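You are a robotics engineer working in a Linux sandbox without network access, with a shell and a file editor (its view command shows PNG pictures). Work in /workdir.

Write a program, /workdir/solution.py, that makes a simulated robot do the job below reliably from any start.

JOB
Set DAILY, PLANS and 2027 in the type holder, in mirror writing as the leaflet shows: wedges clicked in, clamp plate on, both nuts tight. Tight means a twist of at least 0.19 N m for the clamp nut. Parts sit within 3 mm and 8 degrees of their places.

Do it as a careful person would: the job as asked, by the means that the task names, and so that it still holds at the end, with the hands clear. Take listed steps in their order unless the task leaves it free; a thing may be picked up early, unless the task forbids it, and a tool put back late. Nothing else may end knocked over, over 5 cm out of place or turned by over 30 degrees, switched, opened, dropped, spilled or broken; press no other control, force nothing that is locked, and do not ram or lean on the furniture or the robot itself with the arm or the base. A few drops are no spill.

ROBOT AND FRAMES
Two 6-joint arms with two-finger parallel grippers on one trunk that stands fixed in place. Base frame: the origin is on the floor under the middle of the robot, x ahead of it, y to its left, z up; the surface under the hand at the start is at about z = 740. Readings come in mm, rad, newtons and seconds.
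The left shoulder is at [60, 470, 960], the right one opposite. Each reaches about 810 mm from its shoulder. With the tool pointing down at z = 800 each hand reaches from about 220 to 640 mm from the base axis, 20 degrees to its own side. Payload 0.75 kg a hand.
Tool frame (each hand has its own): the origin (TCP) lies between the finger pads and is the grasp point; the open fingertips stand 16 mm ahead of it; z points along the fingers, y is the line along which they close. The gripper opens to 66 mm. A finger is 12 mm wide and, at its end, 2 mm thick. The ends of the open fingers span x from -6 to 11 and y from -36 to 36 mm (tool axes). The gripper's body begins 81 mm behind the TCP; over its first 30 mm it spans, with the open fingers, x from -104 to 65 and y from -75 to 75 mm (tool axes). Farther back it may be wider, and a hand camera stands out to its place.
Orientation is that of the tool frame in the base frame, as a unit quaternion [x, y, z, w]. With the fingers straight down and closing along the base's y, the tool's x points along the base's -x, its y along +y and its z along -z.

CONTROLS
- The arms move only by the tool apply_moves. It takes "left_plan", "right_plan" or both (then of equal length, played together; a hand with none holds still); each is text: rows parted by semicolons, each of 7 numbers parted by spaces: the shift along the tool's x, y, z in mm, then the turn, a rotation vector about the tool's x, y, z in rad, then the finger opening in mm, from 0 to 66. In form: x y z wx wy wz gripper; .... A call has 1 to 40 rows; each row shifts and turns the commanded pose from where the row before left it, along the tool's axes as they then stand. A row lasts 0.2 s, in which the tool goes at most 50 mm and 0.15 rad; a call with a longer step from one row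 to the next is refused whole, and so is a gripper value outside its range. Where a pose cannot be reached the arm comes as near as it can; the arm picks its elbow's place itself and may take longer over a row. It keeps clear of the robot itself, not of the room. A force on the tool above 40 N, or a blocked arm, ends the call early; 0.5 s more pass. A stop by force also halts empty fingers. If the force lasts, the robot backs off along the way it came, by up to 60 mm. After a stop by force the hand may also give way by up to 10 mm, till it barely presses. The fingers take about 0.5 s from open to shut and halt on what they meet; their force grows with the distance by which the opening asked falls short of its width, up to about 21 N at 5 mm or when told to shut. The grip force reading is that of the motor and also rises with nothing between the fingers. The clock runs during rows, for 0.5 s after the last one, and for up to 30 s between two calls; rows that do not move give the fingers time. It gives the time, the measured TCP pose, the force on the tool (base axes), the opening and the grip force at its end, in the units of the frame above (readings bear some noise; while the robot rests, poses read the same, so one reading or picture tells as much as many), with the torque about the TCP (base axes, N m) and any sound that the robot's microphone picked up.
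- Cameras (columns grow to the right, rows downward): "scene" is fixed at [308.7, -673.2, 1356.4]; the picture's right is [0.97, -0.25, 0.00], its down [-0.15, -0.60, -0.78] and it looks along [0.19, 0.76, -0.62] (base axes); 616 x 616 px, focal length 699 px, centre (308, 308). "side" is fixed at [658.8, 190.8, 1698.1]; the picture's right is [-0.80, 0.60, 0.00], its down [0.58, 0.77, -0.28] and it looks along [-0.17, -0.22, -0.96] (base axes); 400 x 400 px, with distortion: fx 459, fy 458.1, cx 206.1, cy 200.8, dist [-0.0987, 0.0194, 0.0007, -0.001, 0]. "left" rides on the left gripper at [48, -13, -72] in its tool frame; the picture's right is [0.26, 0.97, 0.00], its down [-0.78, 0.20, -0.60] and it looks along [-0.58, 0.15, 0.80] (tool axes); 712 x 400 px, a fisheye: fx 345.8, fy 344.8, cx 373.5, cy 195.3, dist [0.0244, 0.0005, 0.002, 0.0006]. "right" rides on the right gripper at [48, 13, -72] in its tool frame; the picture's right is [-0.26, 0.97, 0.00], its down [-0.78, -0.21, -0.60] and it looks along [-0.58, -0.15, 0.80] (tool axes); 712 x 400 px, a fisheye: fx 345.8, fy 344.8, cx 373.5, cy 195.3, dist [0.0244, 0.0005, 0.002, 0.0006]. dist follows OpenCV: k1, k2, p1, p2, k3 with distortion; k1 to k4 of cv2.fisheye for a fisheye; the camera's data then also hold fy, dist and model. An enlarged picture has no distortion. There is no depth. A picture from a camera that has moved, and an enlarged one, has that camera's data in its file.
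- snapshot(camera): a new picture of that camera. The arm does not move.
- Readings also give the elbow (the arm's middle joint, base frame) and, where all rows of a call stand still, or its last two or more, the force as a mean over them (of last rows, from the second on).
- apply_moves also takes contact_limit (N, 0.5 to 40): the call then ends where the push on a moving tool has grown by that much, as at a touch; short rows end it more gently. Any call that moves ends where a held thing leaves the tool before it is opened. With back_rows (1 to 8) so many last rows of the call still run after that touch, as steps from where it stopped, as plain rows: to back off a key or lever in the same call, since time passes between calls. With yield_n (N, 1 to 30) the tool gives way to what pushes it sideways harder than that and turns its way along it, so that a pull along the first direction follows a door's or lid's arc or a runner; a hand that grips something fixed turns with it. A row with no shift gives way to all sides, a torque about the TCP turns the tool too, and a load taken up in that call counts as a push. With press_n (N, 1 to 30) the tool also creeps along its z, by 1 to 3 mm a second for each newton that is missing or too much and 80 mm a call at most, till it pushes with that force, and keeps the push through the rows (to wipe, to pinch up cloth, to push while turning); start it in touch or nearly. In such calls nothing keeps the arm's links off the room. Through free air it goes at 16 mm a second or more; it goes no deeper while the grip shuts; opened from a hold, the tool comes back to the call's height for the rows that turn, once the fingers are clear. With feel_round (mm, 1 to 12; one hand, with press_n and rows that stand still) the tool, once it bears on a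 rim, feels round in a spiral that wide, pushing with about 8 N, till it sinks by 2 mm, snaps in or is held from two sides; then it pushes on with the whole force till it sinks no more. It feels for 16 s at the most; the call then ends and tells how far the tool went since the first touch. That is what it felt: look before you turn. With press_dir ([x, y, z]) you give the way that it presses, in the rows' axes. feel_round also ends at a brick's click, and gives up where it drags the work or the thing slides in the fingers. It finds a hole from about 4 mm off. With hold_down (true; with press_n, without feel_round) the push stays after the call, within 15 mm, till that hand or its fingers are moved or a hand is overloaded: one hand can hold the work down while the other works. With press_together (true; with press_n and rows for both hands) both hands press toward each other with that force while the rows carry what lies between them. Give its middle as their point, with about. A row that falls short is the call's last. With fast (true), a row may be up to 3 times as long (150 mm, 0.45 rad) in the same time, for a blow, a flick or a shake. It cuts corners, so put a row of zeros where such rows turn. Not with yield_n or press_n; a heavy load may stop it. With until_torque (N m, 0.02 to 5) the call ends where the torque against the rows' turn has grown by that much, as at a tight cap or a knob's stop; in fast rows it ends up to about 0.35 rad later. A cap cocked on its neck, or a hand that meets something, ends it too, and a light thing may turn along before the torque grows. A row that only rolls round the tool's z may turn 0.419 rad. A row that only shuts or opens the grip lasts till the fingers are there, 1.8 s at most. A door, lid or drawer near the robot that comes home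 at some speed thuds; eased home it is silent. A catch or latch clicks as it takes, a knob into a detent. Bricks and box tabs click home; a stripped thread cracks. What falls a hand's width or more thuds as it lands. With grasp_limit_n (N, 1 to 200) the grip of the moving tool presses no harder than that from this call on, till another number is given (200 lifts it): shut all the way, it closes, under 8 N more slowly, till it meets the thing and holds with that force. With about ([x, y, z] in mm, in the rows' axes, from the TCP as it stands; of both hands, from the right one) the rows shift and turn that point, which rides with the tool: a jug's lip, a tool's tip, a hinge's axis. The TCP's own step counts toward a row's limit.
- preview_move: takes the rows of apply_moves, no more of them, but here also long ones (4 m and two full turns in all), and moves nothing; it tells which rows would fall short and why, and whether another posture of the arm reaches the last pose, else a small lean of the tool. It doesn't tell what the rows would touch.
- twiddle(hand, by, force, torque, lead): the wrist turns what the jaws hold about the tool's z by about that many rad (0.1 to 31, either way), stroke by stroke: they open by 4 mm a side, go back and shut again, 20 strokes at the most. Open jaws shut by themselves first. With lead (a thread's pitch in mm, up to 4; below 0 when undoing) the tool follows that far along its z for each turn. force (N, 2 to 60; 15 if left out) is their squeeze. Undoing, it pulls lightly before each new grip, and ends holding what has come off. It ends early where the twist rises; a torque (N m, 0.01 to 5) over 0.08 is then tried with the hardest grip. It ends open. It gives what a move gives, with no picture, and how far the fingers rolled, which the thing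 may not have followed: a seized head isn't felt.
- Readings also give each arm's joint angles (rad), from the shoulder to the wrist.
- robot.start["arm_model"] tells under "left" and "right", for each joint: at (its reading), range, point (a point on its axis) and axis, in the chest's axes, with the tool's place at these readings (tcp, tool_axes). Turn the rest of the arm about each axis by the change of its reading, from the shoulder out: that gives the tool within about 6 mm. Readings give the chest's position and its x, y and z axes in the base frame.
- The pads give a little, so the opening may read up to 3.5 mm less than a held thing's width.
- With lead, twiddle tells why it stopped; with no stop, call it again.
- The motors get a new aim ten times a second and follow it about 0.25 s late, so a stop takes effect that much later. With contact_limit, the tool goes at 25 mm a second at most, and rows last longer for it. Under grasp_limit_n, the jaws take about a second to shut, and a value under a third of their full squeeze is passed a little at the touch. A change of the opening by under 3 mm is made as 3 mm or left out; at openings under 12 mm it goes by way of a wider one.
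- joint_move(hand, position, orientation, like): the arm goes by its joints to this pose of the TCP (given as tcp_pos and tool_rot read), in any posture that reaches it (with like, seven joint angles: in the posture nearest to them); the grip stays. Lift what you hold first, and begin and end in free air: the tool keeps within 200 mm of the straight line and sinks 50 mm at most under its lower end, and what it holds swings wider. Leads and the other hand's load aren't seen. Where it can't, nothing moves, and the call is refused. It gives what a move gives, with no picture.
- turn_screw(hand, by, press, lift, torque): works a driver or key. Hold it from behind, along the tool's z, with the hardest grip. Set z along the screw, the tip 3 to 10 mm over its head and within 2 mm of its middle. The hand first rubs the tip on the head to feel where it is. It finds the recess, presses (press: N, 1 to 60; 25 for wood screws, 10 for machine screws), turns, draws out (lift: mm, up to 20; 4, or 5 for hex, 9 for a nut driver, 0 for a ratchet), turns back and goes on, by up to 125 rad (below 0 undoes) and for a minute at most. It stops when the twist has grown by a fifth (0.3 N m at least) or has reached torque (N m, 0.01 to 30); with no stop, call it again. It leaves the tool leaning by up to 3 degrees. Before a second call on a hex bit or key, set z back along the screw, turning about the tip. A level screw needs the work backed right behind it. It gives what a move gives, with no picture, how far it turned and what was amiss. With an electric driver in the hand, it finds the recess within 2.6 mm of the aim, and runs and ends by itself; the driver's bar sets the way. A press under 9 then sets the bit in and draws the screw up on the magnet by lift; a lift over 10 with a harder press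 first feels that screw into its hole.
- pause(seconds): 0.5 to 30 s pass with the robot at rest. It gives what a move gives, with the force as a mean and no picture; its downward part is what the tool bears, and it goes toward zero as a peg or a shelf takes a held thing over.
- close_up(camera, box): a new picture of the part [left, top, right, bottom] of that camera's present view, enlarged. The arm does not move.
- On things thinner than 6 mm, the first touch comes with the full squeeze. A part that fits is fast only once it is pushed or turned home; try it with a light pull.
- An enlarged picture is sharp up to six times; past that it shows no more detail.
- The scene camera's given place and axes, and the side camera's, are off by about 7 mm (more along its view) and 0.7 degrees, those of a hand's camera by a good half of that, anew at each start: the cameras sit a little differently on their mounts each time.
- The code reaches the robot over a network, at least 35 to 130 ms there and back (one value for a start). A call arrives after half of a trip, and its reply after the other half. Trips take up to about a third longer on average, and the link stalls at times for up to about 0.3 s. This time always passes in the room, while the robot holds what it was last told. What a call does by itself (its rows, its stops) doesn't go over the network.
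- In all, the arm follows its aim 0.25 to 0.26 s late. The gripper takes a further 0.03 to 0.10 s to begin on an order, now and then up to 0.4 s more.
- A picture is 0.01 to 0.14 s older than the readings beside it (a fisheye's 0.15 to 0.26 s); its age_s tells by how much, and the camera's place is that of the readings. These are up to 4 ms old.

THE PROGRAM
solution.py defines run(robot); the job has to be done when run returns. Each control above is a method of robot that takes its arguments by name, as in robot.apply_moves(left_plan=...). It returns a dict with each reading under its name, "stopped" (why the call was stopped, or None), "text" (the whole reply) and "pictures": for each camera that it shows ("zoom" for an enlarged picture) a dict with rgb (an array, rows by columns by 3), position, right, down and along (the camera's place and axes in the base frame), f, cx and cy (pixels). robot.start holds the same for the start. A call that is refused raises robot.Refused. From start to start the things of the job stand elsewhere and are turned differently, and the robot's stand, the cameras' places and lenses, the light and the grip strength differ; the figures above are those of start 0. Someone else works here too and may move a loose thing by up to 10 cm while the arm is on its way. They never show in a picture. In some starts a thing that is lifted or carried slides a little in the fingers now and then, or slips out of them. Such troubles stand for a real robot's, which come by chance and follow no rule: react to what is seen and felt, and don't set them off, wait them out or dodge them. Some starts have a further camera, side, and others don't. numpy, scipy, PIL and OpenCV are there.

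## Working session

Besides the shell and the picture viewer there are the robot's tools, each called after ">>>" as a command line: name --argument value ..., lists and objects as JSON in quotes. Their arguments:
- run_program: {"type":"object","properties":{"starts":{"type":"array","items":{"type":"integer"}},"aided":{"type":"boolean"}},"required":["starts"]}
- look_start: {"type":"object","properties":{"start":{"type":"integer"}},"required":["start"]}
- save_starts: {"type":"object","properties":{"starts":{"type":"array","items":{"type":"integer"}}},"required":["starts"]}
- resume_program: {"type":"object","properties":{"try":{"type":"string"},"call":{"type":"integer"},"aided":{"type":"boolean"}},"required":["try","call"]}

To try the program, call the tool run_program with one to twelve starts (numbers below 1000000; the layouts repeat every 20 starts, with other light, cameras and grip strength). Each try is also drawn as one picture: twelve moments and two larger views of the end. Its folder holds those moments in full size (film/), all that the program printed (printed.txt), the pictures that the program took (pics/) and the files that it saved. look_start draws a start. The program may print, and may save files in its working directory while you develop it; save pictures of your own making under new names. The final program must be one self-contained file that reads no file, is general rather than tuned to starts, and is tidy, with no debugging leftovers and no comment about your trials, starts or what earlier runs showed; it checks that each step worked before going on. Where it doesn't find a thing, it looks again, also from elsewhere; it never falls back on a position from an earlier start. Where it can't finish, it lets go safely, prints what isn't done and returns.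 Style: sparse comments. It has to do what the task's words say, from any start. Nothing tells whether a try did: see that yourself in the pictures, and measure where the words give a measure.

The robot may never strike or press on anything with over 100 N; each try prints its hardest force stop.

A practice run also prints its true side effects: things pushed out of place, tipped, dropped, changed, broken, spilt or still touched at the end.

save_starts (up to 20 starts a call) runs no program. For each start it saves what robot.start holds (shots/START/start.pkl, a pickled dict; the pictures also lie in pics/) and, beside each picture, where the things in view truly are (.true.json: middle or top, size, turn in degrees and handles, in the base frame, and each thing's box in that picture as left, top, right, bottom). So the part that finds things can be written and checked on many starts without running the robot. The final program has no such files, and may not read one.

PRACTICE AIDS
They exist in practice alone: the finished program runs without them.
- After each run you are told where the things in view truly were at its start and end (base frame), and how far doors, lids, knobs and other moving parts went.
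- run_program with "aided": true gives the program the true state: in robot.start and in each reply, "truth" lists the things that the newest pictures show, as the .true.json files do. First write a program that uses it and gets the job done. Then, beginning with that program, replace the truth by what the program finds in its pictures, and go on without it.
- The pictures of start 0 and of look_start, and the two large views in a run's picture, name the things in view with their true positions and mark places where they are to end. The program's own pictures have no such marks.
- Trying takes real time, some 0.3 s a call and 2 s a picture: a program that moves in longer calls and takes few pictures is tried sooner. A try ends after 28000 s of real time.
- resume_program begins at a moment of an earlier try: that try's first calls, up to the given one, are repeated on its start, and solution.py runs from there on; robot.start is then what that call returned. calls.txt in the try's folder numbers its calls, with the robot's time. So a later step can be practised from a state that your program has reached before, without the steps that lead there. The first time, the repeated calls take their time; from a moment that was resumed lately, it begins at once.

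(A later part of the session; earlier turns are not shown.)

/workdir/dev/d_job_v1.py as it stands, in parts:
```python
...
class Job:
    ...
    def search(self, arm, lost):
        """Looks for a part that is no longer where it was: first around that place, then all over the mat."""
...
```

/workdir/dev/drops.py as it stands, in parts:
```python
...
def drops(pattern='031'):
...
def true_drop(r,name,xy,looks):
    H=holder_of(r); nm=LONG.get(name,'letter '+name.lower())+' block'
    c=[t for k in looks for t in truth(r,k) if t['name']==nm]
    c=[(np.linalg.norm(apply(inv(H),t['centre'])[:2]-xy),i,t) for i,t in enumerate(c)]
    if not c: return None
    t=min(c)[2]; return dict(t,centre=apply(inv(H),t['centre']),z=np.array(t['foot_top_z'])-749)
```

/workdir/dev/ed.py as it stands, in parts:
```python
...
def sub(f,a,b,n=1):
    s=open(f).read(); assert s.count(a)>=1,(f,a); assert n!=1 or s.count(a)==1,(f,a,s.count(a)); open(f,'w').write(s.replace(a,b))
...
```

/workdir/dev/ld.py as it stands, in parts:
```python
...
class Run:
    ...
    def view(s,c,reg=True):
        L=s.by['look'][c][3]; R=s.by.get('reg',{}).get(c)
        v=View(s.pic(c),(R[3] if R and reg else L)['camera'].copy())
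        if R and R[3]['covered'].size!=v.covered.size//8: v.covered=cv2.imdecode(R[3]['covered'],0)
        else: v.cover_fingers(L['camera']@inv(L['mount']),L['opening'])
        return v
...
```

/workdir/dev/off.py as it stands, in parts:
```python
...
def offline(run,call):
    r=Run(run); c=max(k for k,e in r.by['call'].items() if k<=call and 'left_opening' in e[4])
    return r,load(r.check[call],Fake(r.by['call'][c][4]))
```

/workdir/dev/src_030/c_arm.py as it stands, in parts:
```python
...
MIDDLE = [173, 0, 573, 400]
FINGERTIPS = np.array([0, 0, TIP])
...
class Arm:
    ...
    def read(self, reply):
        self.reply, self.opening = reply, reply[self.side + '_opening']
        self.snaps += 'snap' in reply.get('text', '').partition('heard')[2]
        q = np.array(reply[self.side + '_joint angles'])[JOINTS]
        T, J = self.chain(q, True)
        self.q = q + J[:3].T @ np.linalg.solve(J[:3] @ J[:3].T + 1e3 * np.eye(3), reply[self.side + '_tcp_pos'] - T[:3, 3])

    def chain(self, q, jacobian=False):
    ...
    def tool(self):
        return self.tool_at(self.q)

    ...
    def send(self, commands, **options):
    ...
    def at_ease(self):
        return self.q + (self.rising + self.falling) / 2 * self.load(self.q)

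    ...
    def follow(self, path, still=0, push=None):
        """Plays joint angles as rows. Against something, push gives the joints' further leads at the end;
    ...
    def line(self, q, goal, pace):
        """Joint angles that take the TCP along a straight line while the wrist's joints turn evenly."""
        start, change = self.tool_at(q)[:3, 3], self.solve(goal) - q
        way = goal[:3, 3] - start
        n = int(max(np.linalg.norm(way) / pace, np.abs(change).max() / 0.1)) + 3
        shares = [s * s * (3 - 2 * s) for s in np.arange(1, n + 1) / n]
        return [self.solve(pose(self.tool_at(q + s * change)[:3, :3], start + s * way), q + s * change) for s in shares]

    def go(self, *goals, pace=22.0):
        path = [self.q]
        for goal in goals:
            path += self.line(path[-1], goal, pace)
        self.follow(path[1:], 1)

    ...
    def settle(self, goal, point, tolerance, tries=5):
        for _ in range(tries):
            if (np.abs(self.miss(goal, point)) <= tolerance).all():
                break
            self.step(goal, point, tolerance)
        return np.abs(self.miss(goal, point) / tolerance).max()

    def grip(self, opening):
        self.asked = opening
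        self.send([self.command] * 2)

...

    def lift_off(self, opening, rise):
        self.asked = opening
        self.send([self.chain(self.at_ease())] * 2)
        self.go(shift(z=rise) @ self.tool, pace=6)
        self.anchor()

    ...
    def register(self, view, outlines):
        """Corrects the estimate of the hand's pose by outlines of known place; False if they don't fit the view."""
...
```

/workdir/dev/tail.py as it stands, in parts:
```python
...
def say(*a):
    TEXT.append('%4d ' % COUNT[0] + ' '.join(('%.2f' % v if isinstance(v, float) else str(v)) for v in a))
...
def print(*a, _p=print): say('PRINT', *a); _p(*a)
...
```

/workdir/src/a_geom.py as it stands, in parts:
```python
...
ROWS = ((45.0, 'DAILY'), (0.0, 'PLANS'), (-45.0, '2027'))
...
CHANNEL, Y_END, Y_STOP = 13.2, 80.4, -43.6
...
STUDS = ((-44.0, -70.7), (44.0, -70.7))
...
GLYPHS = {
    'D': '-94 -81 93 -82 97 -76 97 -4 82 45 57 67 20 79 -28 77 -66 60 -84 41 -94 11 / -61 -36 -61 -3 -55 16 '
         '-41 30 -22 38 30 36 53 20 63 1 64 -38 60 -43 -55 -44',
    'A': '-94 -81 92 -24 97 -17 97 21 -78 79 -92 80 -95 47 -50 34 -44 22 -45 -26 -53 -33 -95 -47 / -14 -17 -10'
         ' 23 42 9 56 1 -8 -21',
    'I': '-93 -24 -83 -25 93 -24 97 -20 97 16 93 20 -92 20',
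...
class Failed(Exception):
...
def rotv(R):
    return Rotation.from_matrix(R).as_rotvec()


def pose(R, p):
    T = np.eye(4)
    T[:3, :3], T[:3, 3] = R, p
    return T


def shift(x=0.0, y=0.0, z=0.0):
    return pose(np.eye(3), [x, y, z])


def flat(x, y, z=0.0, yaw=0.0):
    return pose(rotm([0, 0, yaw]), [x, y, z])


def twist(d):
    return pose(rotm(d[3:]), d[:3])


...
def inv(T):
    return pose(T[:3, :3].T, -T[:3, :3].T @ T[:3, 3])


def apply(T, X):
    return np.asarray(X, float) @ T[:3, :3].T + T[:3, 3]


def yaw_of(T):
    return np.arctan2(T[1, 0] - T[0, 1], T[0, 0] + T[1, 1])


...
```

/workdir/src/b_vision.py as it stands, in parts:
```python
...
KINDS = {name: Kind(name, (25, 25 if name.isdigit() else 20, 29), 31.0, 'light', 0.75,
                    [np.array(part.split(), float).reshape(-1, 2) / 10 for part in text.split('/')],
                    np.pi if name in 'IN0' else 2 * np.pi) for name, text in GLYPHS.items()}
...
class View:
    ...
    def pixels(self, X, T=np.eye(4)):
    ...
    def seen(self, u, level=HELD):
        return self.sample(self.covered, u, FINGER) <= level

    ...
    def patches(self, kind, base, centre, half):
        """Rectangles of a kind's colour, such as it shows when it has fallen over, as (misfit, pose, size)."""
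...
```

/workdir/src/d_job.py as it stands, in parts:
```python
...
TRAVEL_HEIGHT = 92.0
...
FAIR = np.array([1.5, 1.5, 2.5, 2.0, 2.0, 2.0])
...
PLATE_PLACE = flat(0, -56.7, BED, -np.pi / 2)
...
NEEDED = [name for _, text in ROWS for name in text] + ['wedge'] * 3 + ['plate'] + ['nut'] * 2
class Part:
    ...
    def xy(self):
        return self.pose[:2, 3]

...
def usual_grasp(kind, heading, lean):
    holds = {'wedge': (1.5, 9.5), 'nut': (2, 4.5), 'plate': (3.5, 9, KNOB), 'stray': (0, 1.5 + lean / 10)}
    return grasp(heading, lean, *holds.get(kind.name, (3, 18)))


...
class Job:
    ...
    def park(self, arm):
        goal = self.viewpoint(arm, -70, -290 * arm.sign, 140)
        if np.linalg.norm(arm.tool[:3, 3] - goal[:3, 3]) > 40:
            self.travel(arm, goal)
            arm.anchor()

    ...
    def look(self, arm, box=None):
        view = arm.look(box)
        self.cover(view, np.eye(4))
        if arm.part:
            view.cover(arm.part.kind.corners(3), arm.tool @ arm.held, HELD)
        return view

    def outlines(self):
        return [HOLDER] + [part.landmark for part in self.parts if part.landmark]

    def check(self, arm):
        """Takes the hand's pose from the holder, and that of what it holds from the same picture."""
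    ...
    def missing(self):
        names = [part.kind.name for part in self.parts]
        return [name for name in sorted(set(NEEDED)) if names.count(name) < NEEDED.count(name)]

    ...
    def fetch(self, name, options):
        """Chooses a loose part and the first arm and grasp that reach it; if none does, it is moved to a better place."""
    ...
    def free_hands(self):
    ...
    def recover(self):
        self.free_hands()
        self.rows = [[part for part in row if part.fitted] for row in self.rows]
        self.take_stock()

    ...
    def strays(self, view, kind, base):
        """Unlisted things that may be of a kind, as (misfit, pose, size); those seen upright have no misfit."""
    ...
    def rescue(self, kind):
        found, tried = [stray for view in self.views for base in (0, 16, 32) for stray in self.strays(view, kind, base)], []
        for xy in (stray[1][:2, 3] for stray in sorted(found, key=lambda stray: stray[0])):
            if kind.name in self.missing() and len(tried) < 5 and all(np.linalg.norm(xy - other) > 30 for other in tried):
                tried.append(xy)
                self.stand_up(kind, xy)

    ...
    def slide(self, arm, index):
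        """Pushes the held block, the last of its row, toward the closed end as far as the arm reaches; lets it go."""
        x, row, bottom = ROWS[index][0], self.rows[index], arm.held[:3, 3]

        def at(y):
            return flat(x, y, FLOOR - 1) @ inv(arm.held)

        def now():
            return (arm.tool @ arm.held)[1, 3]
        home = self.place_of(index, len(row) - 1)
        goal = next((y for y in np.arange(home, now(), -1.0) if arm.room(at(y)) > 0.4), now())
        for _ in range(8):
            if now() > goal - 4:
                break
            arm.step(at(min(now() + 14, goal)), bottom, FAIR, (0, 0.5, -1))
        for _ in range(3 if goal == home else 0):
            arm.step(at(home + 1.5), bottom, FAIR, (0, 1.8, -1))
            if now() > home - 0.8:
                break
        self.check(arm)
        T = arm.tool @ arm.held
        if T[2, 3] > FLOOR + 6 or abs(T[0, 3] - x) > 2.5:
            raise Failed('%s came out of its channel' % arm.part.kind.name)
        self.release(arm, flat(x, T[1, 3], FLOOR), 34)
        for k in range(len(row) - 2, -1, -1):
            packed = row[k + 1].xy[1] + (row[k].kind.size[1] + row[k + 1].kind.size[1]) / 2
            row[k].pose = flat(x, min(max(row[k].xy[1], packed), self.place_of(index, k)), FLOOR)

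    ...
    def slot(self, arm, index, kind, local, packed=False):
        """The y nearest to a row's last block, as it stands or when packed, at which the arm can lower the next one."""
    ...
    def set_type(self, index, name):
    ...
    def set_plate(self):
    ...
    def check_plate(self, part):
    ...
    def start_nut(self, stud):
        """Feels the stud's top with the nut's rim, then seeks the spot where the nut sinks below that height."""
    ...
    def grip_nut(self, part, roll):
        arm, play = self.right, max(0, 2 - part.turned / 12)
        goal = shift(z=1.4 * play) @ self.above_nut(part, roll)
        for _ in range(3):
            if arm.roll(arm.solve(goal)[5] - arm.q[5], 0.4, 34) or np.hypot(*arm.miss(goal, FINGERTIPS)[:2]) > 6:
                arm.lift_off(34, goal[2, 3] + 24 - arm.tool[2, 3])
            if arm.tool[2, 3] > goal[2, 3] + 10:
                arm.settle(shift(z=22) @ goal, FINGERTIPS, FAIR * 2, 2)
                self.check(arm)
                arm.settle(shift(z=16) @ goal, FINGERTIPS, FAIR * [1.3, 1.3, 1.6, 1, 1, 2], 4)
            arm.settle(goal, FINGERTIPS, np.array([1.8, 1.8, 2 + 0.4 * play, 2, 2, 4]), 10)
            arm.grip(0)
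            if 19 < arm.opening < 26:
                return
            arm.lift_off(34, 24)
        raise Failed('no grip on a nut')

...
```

```bash
cd /workdir && cat dev/e11.py dev/build.py dev/tail.py dev/ed.py dev/quiet.txt dev/tr.sh dev/off.py dev/ld.py dev/show.py; cat /tmp/p3.py /tmp/p4.py
```

```text
import random
def drop(job, rng, name, index, lo, hi, tumble):
    arm, part, local = job.fetch(name, lambda p: [(a, usual_grasp(p.kind, 90 * a.sign, 33)) for a in ((job.right, job.left) if p.xy[1] < 0 else (job.left, job.right))])
    job.pick(arm, part, local)
    x = ROWS[index][0]; y = -30 if name == 'wedge' else job.slot(arm, index, part.kind, local) or 0
    goal = shift(x - CHANNEL + 3.5, y, 56) @ twist([0, 0, 0, 0, -0.12, 0]) @ shift(x=12.5) @ inv(arm.held)
    up = arm.line(arm.q, shift(z=TRAVEL_HEIGHT - arm.tool[2, 3]) @ arm.tool, 22)
    over = arm.line(up[-1], shift(z=TRAVEL_HEIGHT - goal[2, 3]) @ goal, 22)
    i = int(rng.uniform(lo, hi) * len(over)); i = min(i, len(over) - 1)
    path = up + over[:i + 1]
    arm.follow(path, 1)
    if tumble:
        arm.go(arm.tool @ twist([0, 0, 0, 0, tumble, 0]))
    arm.grip(arm.opening + 8); arm.send([arm.command] * 3)
    say('DROP', name, arm.side, apply(arm.tool, FINGERTIPS))
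def experiment(job):
    rng = random.Random(int(sum(job.robot.start['left_tcp_pos']) * 10))
    job.recover()
    plan = [('Y', 0), ('L', 0), ('S', 1), ('7', 2), ('wedge', 2)]
    for name, index in plan:
        try:
            drop(job, rng, name, index, 0.2, 1.0, rng.choice([0, -0.8, -0.9, -0.7]) if name != 'wedge' else rng.choice([0, -0.8]))
        except Failed as e:
            print('Trouble in drop', e)
        for k in range(3):
            try:
                job.recover(); print('RECOVERED', name)
                if name == 'wedge':
                    arm, part, local = job.fetch('wedge', lambda p: [] if p.on_holder else [(job.right, usual_grasp(p.kind, 90, 30))])
                else: job.set_type(index, name)
                break
            except Failed as e:
                print('Trouble', e)
        else:
            print('LOST', name); NEEDED.remove(name); job.free_hands()
            if name == 'Y': break
    job.park(job.right); job.park(job.left)
"""build.py [--final] [--exp file] [--resume RUN CALL]"""
import sys,glob,pickle,zlib,base64
a=sys.argv
s='\n\n'.join(open(f).read() for f in sorted(glob.glob('/workdir/src/*.py')))
if '--final' not in a:
    r=None
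    if '--resume' in a:
        i=a.index('--resume'); c=int(a[i+2]); C=pickle.load(open(f'/workdir/runs/{a[i+1]}/log.pkl','rb'))['check']
        r=(c,base64.b64encode(zlib.compress(C[c])).decode())
    s+='\nRESUME=%r\nQUIET=%r\n'%(r,open('/workdir/dev/quiet.txt').read().split())
    if '--exp' in a: s+=open(a[a.index('--exp')+1]).read()
    elif r: s+='def experiment(job): job.work(False)\n'
    s+=open('/workdir/dev/tail.py').read()
open('/workdir/solution.py','w').write(s); compile(s,'solution.py','exec')


# ---- dev hooks ----
import pickle, time, traceback, base64, zlib, io
np.set_printoptions(precision=1, suppress=True, linewidth=200, floatmode='fixed')
REAL = []
LOG, TEXT, COUNT, JOB, CHECK = [], [], [0], [None], {}
def say(*a):
    TEXT.append('%4d ' % COUNT[0] + ' '.join(('%.2f' % v if isinstance(v, float) else str(v)) for v in a))
def fmt(T):
    return '%s %s' % (T[:3, 3], np.degrees(rotv(T[:3, :3])))
class Proxy:
    def __init__(s, r): s.r, s.start, s.Refused = r, r.start, r.Refused
    def __getattr__(s, name):
        f = getattr(s.r, name)
        def call(**k):
            t=time.time(); o = f(**k); COUNT[0] += 1; REAL.append((COUNT[0], name, round(time.time()-t,1), o.get('t')))
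            LOG.append(('call', COUNT[0], name, k, {a: b for a, b in o.items() if a != 'pictures'}))
            extra = [l for l in o.get('text', '').split('\n') if l and not l.startswith(('t:', 'left_', 'right_', 'chest', 'left joints', 'right joints', 'stops so far'))]
            if o.get('stopped') or (extra and name not in ('snapshot', 'close_up')): say('  >>', name, o.get('stopped'), '|'.join(extra)[:400])
            return o
        return call
def hook(cls, name, before=None, after=None):
    f = getattr(cls, name, None)
    if f is None: return
    def g(s, *a, **k):
        m = before(s, *a, **k) if before else None
        o = f(s, *a, **k)
        if after: after(s, m, o, *a, **k)
        return o
    setattr(cls, name, g)
def _fb(s, path, still=0, push=None): return s.q.copy(), s.rising.copy(), s.falling.copy()
def _fa(s, m, o, path, still=0, push=None):
    free = push is None
    LOG.append(('follow', COUNT[0], s.side, dict(q0=m[0], rising=m[1], falling=m[2], path=np.array(path), q=s.q.copy(), qc=s.inverse(s.command, s.q), way=s.way.copy(), free=free, asked=s.asked, opening=s.opening)))
    T = s.tool; G = s.tool_at(path[-1])
    say('   mv', s.side[0], len(path), 'tip', apply(T, FINGERTIPS), 'err', apply(T, FINGERTIPS) - apply(G, FINGERTIPS), 'dq', np.round((s.q - path[-1]) * 1e3).astype(int), *(() if free else ('C', s.reply[s.side + '_contact_force'], 'part', (T @ s.held)[:3, 3] if s.part else '')))
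hook(Arm, 'follow', _fb, _fa)
def _la(s, m, o, box=None):
    if not hasattr(s, 'm0'): s.m0 = inv(s.chain(s.q)) @ stated_pose(o.picture)
    dd = stated_pose(o.picture)[:3, 3] - (s.chain(s.q) @ s.m0)[:3, 3]
    say('  look', s.side[0], box or '', dd if np.abs(dd).max() > 0.35 else '')
    LOG.append(('look', COUNT[0], s.side, dict(camera=o.camera.copy(), mount=s.mount.copy(), q=s.q.copy(), state=s.state.copy(), cov=s.cov.copy(), opening=s.opening, box=box)))
hook(Arm, 'look', None, _la)
FITS = []
hook(View, 'fit', None, lambda s, m, o, edges, *a, **k: FITS.append(o) if edges[0] is HOLDER else None)
def _ra(s, m, o, view, *a, **k):
    T = s.tool; b = max(FITS, key=lambda f: f[2]) if FITS else (0, 0, 0, 0.0); FITS.clear()
    LOG.append(('reg', COUNT[0], s.side, dict(camera=view.camera.copy(), covered=cv2.imencode('.png', view.covered)[1], ok=o, fit=b, q=s.q.copy(), before=m, after=T, mount=s.mount.copy())))
    say('  reg', s.side[0], o, b[2], float(b[3]), 'd', apply(T, FINGERTIPS) - apply(m, FINGERTIPS), np.degrees(rotv(T[:3, :3] @ m[:3, :3].T)))
hook(Arm, 'register', lambda s, *a, **k: s.tool, _ra)
hook(Arm, 'calibrate', None, lambda s, m, o, v: say('  cal', s.side, o, s.mount[:3, 3]))
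hook(Arm, 'grip', None, lambda s, m, o, g, *a, **k: say('  grip', s.side[0], g, s.opening, s.reply[s.side + '_gripper_force'], apply(s.tool, FINGERTIPS)))
hook(Arm, 'roll', None, lambda s, m, o, a, *b, **k: say('  roll', float(a), 'q %.2f lead %.0f' % (s.q[5], 1e3 * (s.inverse(s.command, s.q) - s.q)[5]), 'tip', apply(s.tool, FINGERTIPS), 'M %.2f' % s.reply[s.side + '_moment'][2], s.opening))
hook(Arm, 'lift_off', None, lambda s, m, o, *a: say('  lift tip', apply(s.tool, FINGERTIPS)))
hook(Arm, 'settle', None, lambda s, m, o, *a, **k: say('   settled', float(o)) if o > 1 else None)
DEPTH = [0]
def _db(s, *a, **k): DEPTH[0] += 1
def _da(s, m, o, *a, **k):
    DEPTH[0] -= 1
    if o: say('  det', '; '.join('%s %s %.0f %.2f' % (f[0].name, f[1][:3, 3], np.degrees(yaw_of(f[1])), f[2]) for f in o))
hook(View, 'detect', _db, _da)
hook(View, 'refine', None, lambda s, m, o, kind, T, *a, **k: None if DEPTH[0] else say('  fit', kind.name, fmt(o[0]), 'moved', o[0][:3, 3] - T[:3, 3], float(o[1])))
def dump(job):
    def plain(o):
        if isinstance(o, Kind): return ('@kind', o.name)
        if isinstance(o, Part): return ('@part', next(i for i, p in enumerate(allparts) if p is o))
        if isinstance(o, Edges): return ('@edges', vars(o))
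        if isinstance(o, Arm): return ('@arm', o.side)
        if isinstance(o, list): return [plain(v) for v in o]
        if isinstance(o, tuple): return tuple(plain(v) for v in o)
        if isinstance(o, dict): return {k: plain(v) for k, v in o.items()}
        return o
    allparts = list(job.parts)
    skip = ('robot', 'reply', 'left', 'right', 'views')
    d = lambda o: {k: plain(v) for k, v in vars(o).items() if k not in skip}
    return pickle.dumps(dict(job=d(job), parts=[d(p) for p in allparts], left=d(job.left), right=d(job.right)))
def load(blob, robot):
    S = pickle.loads(blob); job = Job.__new__(Job); job.robot = robot; job.views = []; job.doubtful = []
    parts = [Part.__new__(Part) for _ in S['parts']]; job.left, job.right = Arm.__new__(Arm), Arm.__new__(Arm)
    def rich(o):
        if isinstance(o, tuple) and len(o) == 2 and isinstance(o[0], str) and o[0][:1] == '@':
            if o[0] == '@edges':
                e = Edges.__new__(Edges); vars(e).update(o[1]); return e
            return KINDS[o[1]] if o[0] == '@kind' else parts[o[1]] if o[0] == '@part' else getattr(job, o[1])
        if isinstance(o, list): return [rich(v) for v in o]
        if isinstance(o, tuple): return tuple(rich(v) for v in o)
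        if isinstance(o, dict): return {k: rich(v) for k, v in o.items()}
        return o
    for o, d in [(job, S['job']), (job.left, S['left']), (job.right, S['right'])] + list(zip(parts, S['parts'])): vars(o).update(rich(d))
    for p in parts: vars(p).setdefault('landmark', None); vars(p).setdefault('secured', False); vars(p).setdefault('turned', 0.0)
    for a in (job.left, job.right): vars(a).setdefault('part', None); vars(a).setdefault('snaps', 0); vars(a).setdefault('calibrated', True); a.robot = robot; a.read(robot.start)
    return job
def mark(name):
    def before(s, *a, **k):
        JOB[0] = s
        say('==', name, *[getattr(v, 'side', getattr(getattr(v, 'kind', v), 'name', v)) for v in a if not isinstance(v, np.ndarray)])
        try: CHECK[COUNT[0]] = dump(s)
        except Exception as e: say('nodump', e)
    return before
for _n, _f in list(vars(Job).items()):
    if callable(_f) and _n[0] != '_' and _n not in QUIET: hook(Job, _n, mark(_n))
def _rb(s):
    if s.parts:
        for cam, box in (('scene', [150, 130, 616, 596]),):
            s.robot.close_up(camera=cam, box=box)
        for a in (s.left, s.right):
            if a.part: a.look()
hook(Job, 'recover', _rb)
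_run = run
def print(*a, _p=print): say('PRINT', *a); _p(*a)
def run(robot):
    P = Proxy(robot); t0 = time.time()
    try:
        if RESUME:
            COUNT[0] = RESUME[0]
            JOB[0] = load(zlib.decompress(base64.b64decode(RESUME[1])), P); experiment(JOB[0])
        elif 'experiment' in globals(): experiment(Job(P))
        else: _run(P)
    except Exception:
        say(traceback.format_exc()); print(traceback.format_exc()[-200:])
    finally:
        try: CHECK[COUNT[0]] = dump(JOB[0])
        except Exception as e: say('nodump', e)
        pickle.dump(dict(log=LOG, check=CHECK, real=REAL), open('log.pkl', 'wb')); open('log.txt', 'w').write('\n'.join(TEXT) + '\n')
        print('calls', COUNT[0], 'real %.0f cpu %.0f' % (time.time() - t0, time.process_time()))
import re
G,V,A,J='src/a_geom.py','src/b_vision.py','src/c_arm.py','src/d_job.py'
def sub(f,a,b,n=1):
    s=open(f).read(); assert s.count(a)>=1,(f,a); assert n!=1 or s.count(a)==1,(f,a,s.count(a)); open(f,'w').write(s.replace(a,b))
def block(f,name,new):
    s=open(f).read()
    m=re.search(r'    def %s\(.*?(?=\n    def |\n    @|\n    # |\n\n\ndef |\n\n\nclass |\Z)'%name,s,re.S); assert m,name
    open(f,'w').write(s[:m.start()]+new.strip('\n')+('\n' if s[m.end():].startswith('\n    ') or m.end()==len(s) else '')+s[m.end():])
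cover outlines other viewpoint travel look note slot park check work register measure place_of set_row clearance opening_for free_place missing proceed fetch placed approach
free_hands wedge_row above_nut grip_nut
 roll_over
 ground sight patches
 strays
#!/bin/bash
# tr.sh RUN from to : condensed log
awk -v a=$2 -v b=$3 '$1>=a && $1<=b' $(ls -d /workdir/runs/$1* | head -1)/log.txt | grep -v "  look" | sed -E 's/ +/ /g; s/\[ /[/g; s/ dq \[[^]]*\]//; s/ C \[[^]]*\]/ C/' | cut -c1-${4:-130}
exec(open('/workdir/dev/ld.py').read())
import zlib, base64
RESUME=None; QUIET=[]
_t=open('/workdir/dev/tail.py').read()
exec(_t[_t.index('def dump(job)'):_t.index('def mark(name)')])
class Fake:
    def __init__(s,start): s.start=start
def offline(run,call):
    r=Run(run); c=max(k for k,e in r.by['call'].items() if k<=call and 'left_opening' in e[4])
    return r,load(r.check[call],Fake(r.by['call'][c][4]))
import sys,pickle,time,glob,json,os
from PIL import Image
for _f in sorted(glob.glob('/workdir/src/*.py')): exec(compile(open(_f).read(),_f,'exec'))
np.set_printoptions(precision=1,suppress=True,linewidth=200,floatmode='fixed')
class Run:
    def __init__(s,name):
        s.dir=sorted(glob.glob('/workdir/runs/%s*'%name))[0]; D=pickle.load(open(s.dir+'/log.pkl','rb')); s.log,s.check=D['log'],D['check']
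        fs=[f for f in sorted(glob.glob(s.dir+'/pics/*.png'),key=lambda f:int(os.path.basename(f).split('_')[0])) if not os.path.basename(f).startswith('000_')]
        cs=[e[1] for e in s.log if e[0]=='call' and e[2] in('snapshot','close_up')]
        s.file=dict(zip(cs[::-1],fs[::-1])); s.by={}
        for e in s.log: s.by.setdefault(e[0],{})[e[1]]=e
    def pic(s,c):
        f=s.file[c]; p=json.load(open(f[:-4]+'.json')); p['rgb']=np.array(Image.open(f).convert('RGB')); return p
    def view(s,c,reg=True):
        L=s.by['look'][c][3]; R=s.by.get('reg',{}).get(c)
        v=View(s.pic(c),(R[3] if R and reg else L)['camera'].copy())
        if R and R[3]['covered'].size!=v.covered.size//8: v.covered=cv2.imdecode(R[3]['covered'],0)
        else: v.cover_fingers(L['camera']@inv(L['mount']),L['opening'])
        return v
def draw(v,items=None,sc=1.0,mask=True):
    im=v.picture['rgb'].copy()
    if mask: im[cv2.morphologyEx(v.covered,cv2.MORPH_GRADIENT,np.ones((2,2),np.uint8))>0]=(0,0,255)
    im=cv2.resize(im,None,fx=sc,fy=sc,interpolation=cv2.INTER_CUBIC)
    if items is None: items=[(HOLDER.X[HOLDER.in_sight(v.camera[:3,3])],np.eye(4))]
    for X,T in items:
        for u in v.pixels(X,T):
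            if np.abs(u).max()<3000: cv2.circle(im,tuple(int(round(a)) for a in ((u+.5)*sc-.5)*8),6,(0,255,0),-1,cv2.LINE_AA,3)
    return im
def sheet(ims,cols=2,out='/tmp/m.png'):
    h=max(i.shape[0] for i in ims); w=max(i.shape[1] for i in ims); W=np.zeros((h*-(-len(ims)//cols),w*cols,3),np.uint8)
    for k,i in enumerate(ims): W[k//cols*h:k//cols*h+i.shape[0],k%cols*w:k%cols*w+i.shape[1]]=i
    Image.fromarray(W).save(out)
# show.py RUN cols scale calls...   (negative scale: no overlay)
exec(open('/workdir/dev/ld.py').read())
r=Run(sys.argv[1]); sc=float(sys.argv[3]); ims=[]
for c in map(int,sys.argv[4:]):
    if c in r.by.get('look',{}) and sc>0: im=draw(r.view(c),sc=sc)
    else: im=cv2.resize(r.pic(c)['rgb'],None,fx=abs(sc),fy=abs(sc),interpolation=cv2.INTER_AREA if abs(sc)<1 else cv2.INTER_CUBIC)
    cv2.putText(im,str(c),(4,18),0,0.6,(255,255,255),2); ims.append(im)
sheet(ims,int(sys.argv[2]))
exec(open('/workdir/dev/off.py').read())
for name,miss in (('030_start1006','L'),('030_start1010','Y')):
    r=Run(name); last=sorted(r.check)[-1]; r,job=offline(name,last)
    txt=open(r.dir+'/log.txt').read().split('\n'); c0=int([l for l in txt if '== take_stock' in l][-1].split()[0])
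    views=[r.view(c) for c,e in r.by['look'].items() if c>c0 and e[3]['box']==MIDDLE]
    t=time.time(); P=job.patches(views,KINDS[miss],30,150); print(name,len(views),job.missing(),'%.1fs'%(time.time()-t))
    for m,T,s in P[:14]: print('  %.1f'%m,T[:2,3],'%.0f'%np.degrees(yaw_of(T)),s)
    print(len(P), [tuple(p[1][:2,3].round()) for p in P if np.linalg.norm(p[1][:2,3]-P[0][1][:2,3])>30])
    print('red',[(round(p[0]),tuple(p[1][:2,3].round())) for p in job.patches(views,KINDS['wedge'],30,150)])
    part=job.fallen_part(KINDS[miss],*P[0][1:]); print(part.pose[:3,3],np.degrees(yaw_of(part.pose)),part.kind.size)
exec(open('/workdir/dev/off.py').read())
import random, multiprocessing as mp
r=Run('030_start1006'); txt=open(r.dir+'/log.txt').read().split('\n')
cs=[int(l.split()[0]) for l in txt if '== set_type' in l or '== set_wedge' in l]
def trial(seed):
    rng=random.Random(seed)
    _,job=offline('030_start1006',rng.choice(cs[:6]))
    name=rng.choice('YLDA27'+'w'); name='wedge' if name=='w' else name
    c=[p for p in job.parts if p.kind.name==name and not p.fitted]
    if not c: return None
    gone=rng.choice(c); job.parts.remove(gone); kind=KINDS[name]
    for _ in range(200):
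        s=rng.random(); xy=gone.xy*(1-s)+s*np.array([rng.choice([-45,0,45]),0])+[rng.gauss(0,15),rng.gauss(0,15)]
        size=np.array(rng.choice([(29,25),(29,20)] if name!='wedge' else [(25,16),(22,16),(25,22)]),float); T=flat(*xy,0,rng.uniform(-3,3))
        X=apply(T,raised(rectangle(-size[0]/2,size[0]/2,-size[1]/2,size[1]/2),0)); X=np.vstack([X,(X+np.roll(X,1,0))/2,X.mean(0)])
        g=job.ground(X)
        if g.max()==0 or (g.min()>0 and g.max()<=28): break
    else: return None
    part=job.fallen_part(kind,T,size); acts=[]
    def pick(arm,p,local): arm.part=p; acts.append(round(np.degrees(np.arccos(-local[2,2]))))
    def put(arm,T): arm.part.pose=T
    job.pick,job.put_down=pick,put
    t=time.time(); start=part.pose.copy()
    try:
        for k in range(3):
            arm=job.right if part.xy[1]<0 else job.left
            job.tip_over(arm,part)
            if part.pose[2,2]<0.9: return ('ok',k,name,start[:3,3].round(),round(np.degrees(yaw_of(start))),part.xy.round(),acts,round(time.time()-t,1))
            part.pose=flat(*part.xy,0,wrap(yaw_of(part.pose),np.pi))
        return ('loop',name,start[:3,3].round())
    except Failed as e: return ('FAIL',str(e),name,start[:3,3].round(),round(np.degrees(yaw_of(start))),round(time.time()-t,1))
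with mp.Pool(os.cpu_count()) as P: R=[x for x in P.map(trial,range(200)) if x]
print(len(R),sum(x[0]=='ok' for x in R),'direct',sum(x[:2]==('ok',0) for x in R))
for x in R:
    if x[0]!='ok': print(x)
for x in [x for x in R if x[0]=='ok'][:0]: print(x)
```

```bash
cd /workdir && cat > /tmp/q1.py <<'E'
import glob,re,numpy as np
D=[]
for f in sorted(glob.glob('runs/030*/log.txt')):
    L=open(f).read().split('\n'); last=None; ctx=None
    for l in L:
        if '== slide' in l: ctx='slide'
        elif '== set_wedge' in l or '== set_plate' in l or '== start_nut' in l: ctx=l.split('== ')[1].split()[0]
        m=re.search(r'mv \w \d+ tip \[([^\]]*)\]',l)
        if m: last=np.array(m[1].split(),float)
        m=re.search(r'reg \w True \d+ [\d.]+ d \[([^\]]*)\]',l)
        if m and last is not None: last=last+np.array(m[1].split(),float)
        m=re.search(r'grip (\w) (34|30|36) .*\[([^\]]*)\]',l)
        if m: D.append((ctx,m[1],np.array(m[3].split(),float)-last))
for c in ('slide','set_wedge','set_plate','start_nut'):
    X=np.array([d[2] for d in D if d[0]==c]); print(c,len(X),'mean',X.mean(0).round(1),'abs p50',np.percentile(abs(X),50,0).round(1),'p90',np.percentile(abs(X),90,0).round(1),'max',abs(X).max(0).round(1))
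E
python3 /tmp/q1.py
```

```text
slide 170 mean [ 0.5  6.3 -1.8] abs p50 [4.6 7.7 1.9] p90 [ 5.8 11.1  5. ] max [ 6.8 16.4 10.1]
set_wedge 36 mean [-0.6 -0.5 -1.5] abs p50 [0.8 0.5 1.4] p90 [1.7 0.9 2.8] max [2.1 1.6 4.2]
set_plate 10 mean [-0.1  0.6 -1.6] abs p50 [0.4 0.5 1.4] p90 [0.9 1.9 3.1] max [1.3 2.  3.7]
start_nut 20 mean [-0.1  0.1 -1.5] abs p50 [0.4 0.4 1.4] p90 [1.  1.3 3.6] max [2.6 1.4 4.7]
```

```bash
cd /workdir && cat > /tmp/ed5.py <<'E'
exec(open('dev/ed.py').read())
sub(J,"""            if now() > home - 0.8:
                break
        self.check(arm)
""","""            if now() > home - 0.8:
                break
        arm.relax()
        self.check(arm)
""")
sub(A,"""    def lift_off(self, opening, rise):
        self.asked = opening
        self.send([self.chain(self.at_ease())] * 2)
""","""    def relax(self):
        self.send([self.chain(self.at_ease())] * 2)

    def lift_off(self, opening, rise):
        self.asked = opening
        self.relax()
""")
sub(J,"""                arm.settle(shift(z=22) @ goal, FINGERTIPS, FAIR * 2, 2)
                self.check(arm)
""","""                arm.settle(shift(z=22) @ goal, FINGERTIPS, FAIR * 2, 2)
                arm.register(self.look(arm), self.outlines())
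""")
E
python3 /tmp/ed5.py
cat > dev/e11.py <<'E'
import random
def let_fall(job, arm, rng, goal, tumble):
    up = arm.line(arm.q, shift(z=TRAVEL_HEIGHT - arm.tool[2, 3]) @ arm.tool, 22)
    over = arm.line(up[-1], shift(z=TRAVEL_HEIGHT - goal[2, 3]) @ goal, 22)
    i = min(int(rng.uniform(0.2, 1.0) * len(over)), len(over) - 1)
    arm.follow(up + over[:i + 1], 1)
    if tumble:
        arm.go(arm.tool @ twist([0, 0, 0, 0, tumble, 0]))
    arm.grip(arm.opening + 8); arm.send([arm.command] * 3)
    say('DROP', arm.part.kind.name, arm.side, apply(arm.tool, FINGERTIPS))
def take(job, name):
    if name == 'nut': return job.fetch(name, lambda p: [(job.right, usual_grasp(p.kind, h, 24)) for h in (58, 40, 75, 20, 95, 0)])
    if name == 'wedge': return job.fetch(name, lambda p: [(job.right, usual_grasp(p.kind, 90, 30))])
    if name == 'plate': return job.fetch(name, lambda p: [(job.left, usual_grasp(p.kind, h, 28)) for h in (47, 35, 60, 20, 75)])
    return job.fetch(name, lambda p: [(a, usual_grasp(p.kind, 90 * a.sign, 33)) for a in ((job.right, job.left) if p.xy[1] < 0 else (job.left, job.right))])
def drop(job, rng, name, index):
    arm, part, local = take(job, name)
    job.pick(arm, part, local)
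    if name == 'nut': return let_fall(job, arm, rng, flat(*STUDS[index], 60) @ inv(arm.held), 0)
    if name == 'plate': return let_fall(job, arm, rng, shift(z=47) @ PLATE_PLACE @ inv(arm.held), 0)
    x = ROWS[index][0]; y = -30 if name == 'wedge' else job.slot(arm, index, part.kind, local) or 0
    goal = shift(x - CHANNEL + 3.5, y, 56) @ twist([0, 0, 0, 0, -0.12, 0]) @ shift(x=12.5) @ inv(arm.held)
    let_fall(job, arm, rng, goal, rng.choice([0, 0, -0.8, -0.9, -0.7]) if name != 'wedge' else rng.choice([0, -0.8]))
def experiment(job):
    seed = int(sum(job.robot.start['left_tcp_pos']) * 10); rng = random.Random(seed)
    job.recover()
    plan = [[('Y', 0), ('L', 0), ('I', 0), ('wedge', 2)], [('7', 2), ('S', 1), ('2', 2), ('wedge', 0)], [('wedge', 1), ('plate', 0), ('nut', 0), ('nut', 1)]][seed % 3]
    for name, index in plan:
        try:
            drop(job, rng, name, index)
        except Failed as e:
            print('Trouble in drop', e)
        for k in range(3):
            try:
                job.recover(); print('RECOVERED', name)
                if name == 'wedge': take(job, name)
                elif name == 'plate': job.check_plate(job.set_plate())
                elif name == 'nut': job.start_nut(STUDS[index])
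                else: job.set_type(index, name)
                break
            except Failed as e:
                print('Trouble', e)
        else:
            print('LOST', name); job.free_hands()
            if name in job.missing(): NEEDED.remove(name)
            if name in ('Y', 'L', '7'): break
    job.park(job.right); job.park(job.left)
E
python3 dev/build.py --exp dev/e11.py && cat > /tmp/p3.py <<'E'
exec(open('/workdir/dev/off.py').read())
for name,miss in (('030_start1006','L'),('030_start1010','Y')):
    r=Run(name); last=sorted(r.check)[-1]; r,job=offline(name,last)
    txt=open(r.dir+'/log.txt').read().split('\n'); c0=int([l for l in txt if '== take_stock' in l][-1].split()[0])
    job.views=[r.view(c) for c,e in r.by['look'].items() if c>c0 and e[3]['box']==MIDDLE]
    t=time.time(); kind=KINDS[miss]
    P=sorted([s for v in job.views for b in (0,16,32) for s in job.strays(v,kind,b)],key=lambda s:s[0]); print(name,len(job.views),job.missing(),'%.1fs'%(time.time()-t))
    for m,T,s in P[:4]: print('  %.1f'%m,T[:3,3],'%.0f'%np.degrees(yaw_of(T)),s)
    v=max(job.views,key=lambda v:-np.linalg.norm(v.camera[:2,3]-P[0][1][:2,3]))
    for a in (job.left,job.right): a.look=lambda box=None: v
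    job.travel=lambda *a:None; job.park=lambda *a:None
    def pick(arm,p,local): arm.part=p; arm.held=inv(local); print('pick',arm.side,p.pose[:3,3],p.kind.size,np.degrees(yaw_of(p.pose)).round())
    def put(arm,T): print('put',T[:3,3],np.degrees(rotv(T[:3,:3]))); raise Failed('x')
    job.pick,job.put_down=pick,put
    try: job.rescue(kind)
    except Failed as e: print(e, '%.1fs'%(time.time()-t))
E
python3 /tmp/p3.py
```

```text
030_start1006 26 ['L'] 8.0s
  2.4 [ -3.0 112.7   0.0] 90 [29.5 20.5]
  2.8 [ -6.2 113.2   0.0] 90 [29.5 25.5]
  2.9 [ -4.7 108.2  16.0] 0 [24.5 29.5]
  3.0 [  1.3 113.6  16.0] 90 [29.5 25.5]
pick left [ -6.2 113.2   0.0] [25.5 29.5 25.0] 0.0
put [  0.0 265.0   0.0] [0.0 0.0 0.0]
x 16.8s
030_start1010 26 ['Y'] 7.7s
  2.6 [  96.7 -193.0    0.0] 90 [20.0 24.5]
  3.5 [  18.6 -111.2   16.0] 23 [28.4 24.9]
  3.7 [ 115.4 -270.3    0.0] 90 [21.0 25.0]
  4.1 [  96.7 -137.8    0.0] 90 [20.5 24.5]
pick right [ 108.2 -207.8   16.0] [23.0 20.5 25.0] 0.0
put [ 105.0 -310.0    0.0] [0.0 0.0 0.0]
x 17.1s
```

```bash
cd /workdir && cat > /tmp/q2.py <<'E'
exec(open('/workdir/dev/off.py').read())
for name in sorted(os.path.basename(d) for d in glob.glob('runs/030*')+glob.glob('runs/032*')):
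    r=Run(name); txt=open(r.dir+'/log.txt').read().split('\n')
    c=int([l for l in txt if '== set_type' in l or '== pick' in l][0].split()[0]); _,job=offline(name,c)
    views=[r.view(k) for k,e in r.by['look'].items() if k<c and e[3]['box']==MIDDLE]
    out={}
    for v in views:
        for p in job.parts:
            n=p.kind.name
            if n=='wedge': X=[(0,0,16),(5,5,16),(-5,-5,16)]
            elif n=='plate': X=[(-15,20,4),(-15,-30,4)]
            elif n in GLYPHS:
                e=apply(inv(p.pose),v.camera[:3,3]); s=p.kind.size/2
                X=[(np.sign(e[0])*s[0],0,14)] if abs(e[0])>abs(e[1]) else [(0,np.sign(e[1])*s[1],14)]
                n='flank'
            else: continue
            u=v.pixels(np.array(X,float),p.pose)
            for a in u[v.seen(u)]: out.setdefault(n,[]).append(v.picture['rgb'][int(a[1]),int(a[0])].astype(float))
    print(name[-4:],*['%s %s r/g %.2f-%.2f'%(n,np.median(c,0).astype(int),*np.percentile([(x[0]+5)/(x[1]+5) for x in c],[10,90])) for n,c in sorted(out.items())],sep=' | ')
E
python3 /tmp/q2.py
```

```text
1000 | flank [32 11  3] r/g 1.28-3.07 | plate [ 69 162 135] r/g 0.31-0.60 | wedge [199  41  31] r/g 3.53-5.07
1001 | flank [35 11  4] r/g 1.69-3.30 | plate [ 50 138 113] r/g 0.33-0.51 | wedge [186  32  19] r/g 4.94-5.59
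1002 | flank [24  7  3] r/g 1.65-3.36 | plate [ 43 110  89] r/g 0.32-0.54 | wedge [215  34  22] r/g 5.40-5.81
1003 | flank [44 12  4] r/g 1.90-3.36 | plate [ 62 141 128] r/g 0.35-0.60 | wedge [227  52  43] r/g 3.88-4.14
1004 | flank [27  8  2] r/g 1.38-3.39 | plate [ 53 123  98] r/g 0.34-0.61 | wedge [186  31  21] r/g 2.06-5.59
1005 | flank [26  7  3] r/g 1.40-3.55 | plate [ 41 124 102] r/g 0.34-0.54 | wedge [192  33  23] r/g 3.86-5.36
1006 | flank [23  6  2] r/g 1.69-3.00 | plate [ 36 108  91] r/g 0.30-0.51 | wedge [171  27  17] r/g 5.22-5.76
1007 | flank [40 10  3] r/g 1.52-3.61 | plate [ 62 140 105] r/g 0.38-0.62 | wedge [210  43  26] r/g 4.16-5.58
1008 | flank [31  7  2] r/g 1.81-3.30 | plate [ 49 124  97] r/g 0.34-0.59 | wedge [193  38  27] r/g 4.30-4.97
1009 | flank [26  7  3] r/g 1.61-3.17 | plate [ 28 116  92] r/g 0.27-0.47 | wedge [176  24  15] r/g 4.84-6.31
1010 | flank [46 15  7] r/g 1.18-3.29 | plate [ 79 165 135] r/g 0.36-0.65 | wedge [177  47  37] r/g 1.90-4.99
1011 | flank [25  6  2] r/g 1.92-2.87 | plate [ 26 101  80] r/g 0.29-0.45 | wedge [179  26  18] r/g 5.70-6.13
2008 | flank [36 11  3] r/g 1.78-3.55 | plate [ 49 132 106] r/g 0.33-0.54 | wedge [214  42  30] r/g 4.58-4.92
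2009 | flank [24  7  3] r/g 1.59-2.90 | plate [ 35 108  90] r/g 0.29-0.53 | wedge [215  36  26] r/g 5.04-7.87
2010 | flank [34 10  3] r/g 1.26-3.16 | plate [ 53 138 113] r/g 0.32-0.55 | wedge [85 44 33] r/g 1.73-4.54
2011 | flank [29  7  2] r/g 2.22-3.32 | plate [ 51 126  97] r/g 0.33-0.57 | wedge [206  39  26] r/g 4.55-5.11
2012 | flank [33  9  4] r/g 1.58-2.99 | plate [ 55 136 112] r/g 0.32-0.56 | wedge [249  57  46] r/g 3.81-4.21
2013 | flank [45 12  3] r/g 1.51-3.31 | plate [ 69 160 120] r/g 0.36-0.58 | wedge [229  47  30] r/g 4.15-4.57
```

```bash
cd /workdir && cat dev/drops.py; ls -t /tmp/*.py | head -20; cat /tmp/p2.py
```

```text
exec(open('/workdir/dev/ld.py').read())
import re
def drops(pattern='031'):
    out=[]
    for d in sorted(glob.glob('/workdir/runs/%s*'%pattern)):
        r=Run(os.path.basename(d))
        for l in open(d+'/log.txt'):
            m=re.match(r' *(\d+) DROP (\w+) (\w+) \[ *(\S+) +(\S+)\]',l)
            if m:
                c=int(m.group(1)); looks=[k for k in sorted(r.by['look']) if k>c][:3]
                out.append((r,m.group(2),m.group(3),np.array([float(m.group(4)),float(m.group(5))]),looks))
    return out
if __name__=='__main__':
    D=drops(); ims=[]
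    for i,(r,name,side,xy,looks) in enumerate(D):
        v=r.view(looks[1]); u=v.pixels([*xy,20]); 
        im=np.pad(v.picture['rgb'],((200,200),(200,200),(0,0)))[int(u[1])+60:int(u[1])+340,int(u[0])+60:int(u[0])+340]
        im=cv2.resize(im,(150,150),interpolation=cv2.INTER_AREA); cv2.putText(im,'%d %s'%(i,name),(2,12),0,0.45,(0,255,0),1); ims.append(im)
    sheet(ims,11)
def truth(r,c):
    t=r.by['call'][c][4]['truth']; return t
def holder_of(r):
    for e in r.log:
        if e[0]=='call':
            for t in e[4].get('truth') or []:
                if t['name']=='type holder': return flat(*t['centre'][:2],749,np.radians(t['yaw']+90))
LONG={'7':'figure seven','2':'figure two','0':'figure zero'}
def true_drop(r,name,xy,looks):
    H=holder_of(r); nm=LONG.get(name,'letter '+name.lower())+' block'
    c=[t for k in looks for t in truth(r,k) if t['name']==nm]
    c=[(np.linalg.norm(apply(inv(H),t['centre'])[:2]-xy),i,t) for i,t in enumerate(c)]
    if not c: return None
    t=min(c)[2]; return dict(t,centre=apply(inv(H),t['centre']),z=np.array(t['foot_top_z'])-749)
/tmp/q2.py
/tmp/p3.py
/tmp/ed5.py
/tmp/q1.py
/tmp/ed4.py
/tmp/p5.py
/tmp/ed3.py
/tmp/p4.py
/tmp/ed2.py
/tmp/ed1.py
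/tmp/p2.py
/tmp/p1.py
/tmp/q.py
/tmp/p.py
/tmp/e1.py
/tmp/t.py
/tmp/k1.py
/tmp/t6.py
/tmp/t5.py
/tmp/t4.py
__name__='x'; exec(open('/workdir/dev/drops.py').read())
K=KINDS['wedge']
def rim(v,T,shade):
    out=[]
    a,b=(np.log(v.sample(v.tone(shade),v.pixels(K.edges.X+d*K.edges.inward,T))+10) for d in (1.1,3.3))
    w=(np.abs(K.edges.X[:,:2]).min(1)<8)
    return np.median(np.abs(a-b)[w]), np.median((b-a)[w])
D=drops(); ims=[]; rows=[]
seen=set()
for r in {d[0].dir:d[0] for d in D}.values():
    for c,e in r.by['look'].items():
        if e[3]['box']!=MIDDLE or c not in r.file: continue
        v=r.view(c); cen=v.camera[:2,3]
        for base in (0,16):
          for k,T,a in v.detect([K],cen,130,base):
            if bool(base)!=bool((np.abs(T[:2,3])<HALF_SIZE).all()): continue
            u=v.pixels([0,0,16],T).astype(int); s=int(v.picture['f']/v.camera[2,3]*22)
            im=np.pad(v.picture['rgb'],((200,200),(200,200),(0,0)))[u[1]+200-s:u[1]+200+s,u[0]+200-s:u[0]+200+s]
            rows.append((rim(v,T,'light'),rim(v,T,'grey'),cv2.resize(im,(80,80),interpolation=cv2.INTER_CUBIC),T[2,3]-base,a))
pickle.dump(rows,open('/tmp/rim.pkl','wb'))
rows.sort(key=lambda r:-r[1][1]); print(len(rows))
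for r_ in rows[:126]:
    im=r_[2].copy(); cv2.putText(im,'%.2f %.2f'%(r_[1][1],r_[0][1]),(2,10),0,0.35,(0,255,0),1); ims.append(im)
sheet(ims,18)
```

```bash
cd /workdir && cat > /tmp/q3.py <<'E'
__name__='x'; exec(open('/workdir/dev/drops.py').read())
D=drops(); old=tone
def gated(limit):
    def t(rgb,name):
        if name!='brass': return old(rgb,name)
        r,g,b=np.moveaxis(rgb.astype(np.float32),-1,0)
        return 200*(g-b)/(g+20)*(np.abs(r/(g+1)-(limit+0.9)/2)<(limit-0.9)/2)
    return t
res={}
for r,name,side,xy,looks in D:
    if name not in GLYPHS: continue
    t=true_drop(r,name,xy,looks)
    if not t or not t.get('tilt',0)>30: continue
    row=[]
    for lim in (None,2.0,2.6,3.2):
        tone=old if lim is None else gated(lim); best=[]
        for k in looks:
            v=r.view(k); P=[p for p in v.patches(KINDS[name],t['z'][0],v.camera[:2,3],150) if np.linalg.norm(p[1][:2,3]-t['centre'][:2])<14]
            best.append(min([p[0] for p in P],default=30))
        row.append(best)
    v=r.view(looks[1]); u=v.pixels([*t['centre'][:2],t['z'][1]]).astype(int)
    res[len(res)]=row; print(name,int(t['tilt']),int(t['z'][0]),v.picture['rgb'][u[1],u[0]],*[np.array(b).round().astype(int) for b in row])
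print(np.mean(list(res.values()),0))
E
python3 /tmp/q3.py
```

```text
7 90 0 [178 124  24] [7 4 5] [8 4 4] [8 4 5] [8 4 5]
2 90 0 [71 41  5] [4 4 5] [4 4 4] [4 4 5] [4 4 5]
P 90 19 [248 202  66] [6 5 4] [6 5 4] [6 5 4] [6 5 4]
D 90 0 [192 133  23] [9 6 7] [8 6 9] [9 6 9] [9 6 8]
P 90 19 [255 255 156] [30 12 30] [30 12 30] [30 12 30] [30 12 30]
S 90 0 [192 129  20] [ 7  4 30] [ 6  4 30] [ 7  4 30] [ 7  4 30]
0 62 11 [167 121  25] [ 7  6 30] [8 6 8] [7 6 9] [ 7  6 30]
7 90 19 [255 246 100] [9 6 8] [7 4 8] [8 6 8] [9 6 8]
2 90 0 [111  64   5] [ 7  4 30] [ 5  2 11] [ 6  3 11] [ 6  3 12]
P 90 0 [79 38  2] [4 4 4] [ 4 30  4] [4 4 4] [4 4 4]
N 90 19 [232 162  35] [5 4 6] [5 5 6] [5 4 6] [5 4 6]
7 90 19 [252 222  83] [10  7  4] [8 5 4] [9 6 4] [10  6  4]
2 90 0 [255 216  74] [ 9  6 11] [9 5 6] [9 5 9] [ 9  6 10]
D 90 19 [233 176  43] [6 5 7] [6 5 7] [6 5 7] [6 5 7]
N 70 12 [155  99  15] [ 4  5 30] [ 4  5 30] [ 4  5 30] [ 4  5 30]
2 90 0 [125  77   7] [ 6  3 30] [ 4  3 30] [ 4  3 30] [ 5  3 30]
P 90 0 [141  90  11] [ 7  5 30] [ 7  4 30] [ 7  5 30] [ 7  5 30]
N 90 12 [220 229 173] [30 30  4] [30 30  4] [30 30  4] [30 30  4]
7 59 18 [86 44  3] [ 5  4 30] [ 5  4 30] [ 5  4 12] [ 5  4 30]
D 90 0 [186 134  25] [3 3 8] [4 2 3] [4 2 7] [4 3 8]
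7 90 12 [188 142  32] [13 16 16] [10  7 17] [13 16 16] [13 16 16]
0 90 28 [169 109  13] [10  6  4] [6 5 4] [10  6  4] [10  6  4]
2 90 0 [155 104  14] [6 5 4] [6 5 4] [6 4 4] [6 5 4]
A 90 0 [183 127  19] [7 5 5] [7 4 4] [7 5 5] [7 5 4]
[[ 8.8  6.5 14.2]
 [ 8.2  6.9 12.1]
 [ 8.6  6.4 11.8]
 [ 8.7  6.5 13.5]]
```

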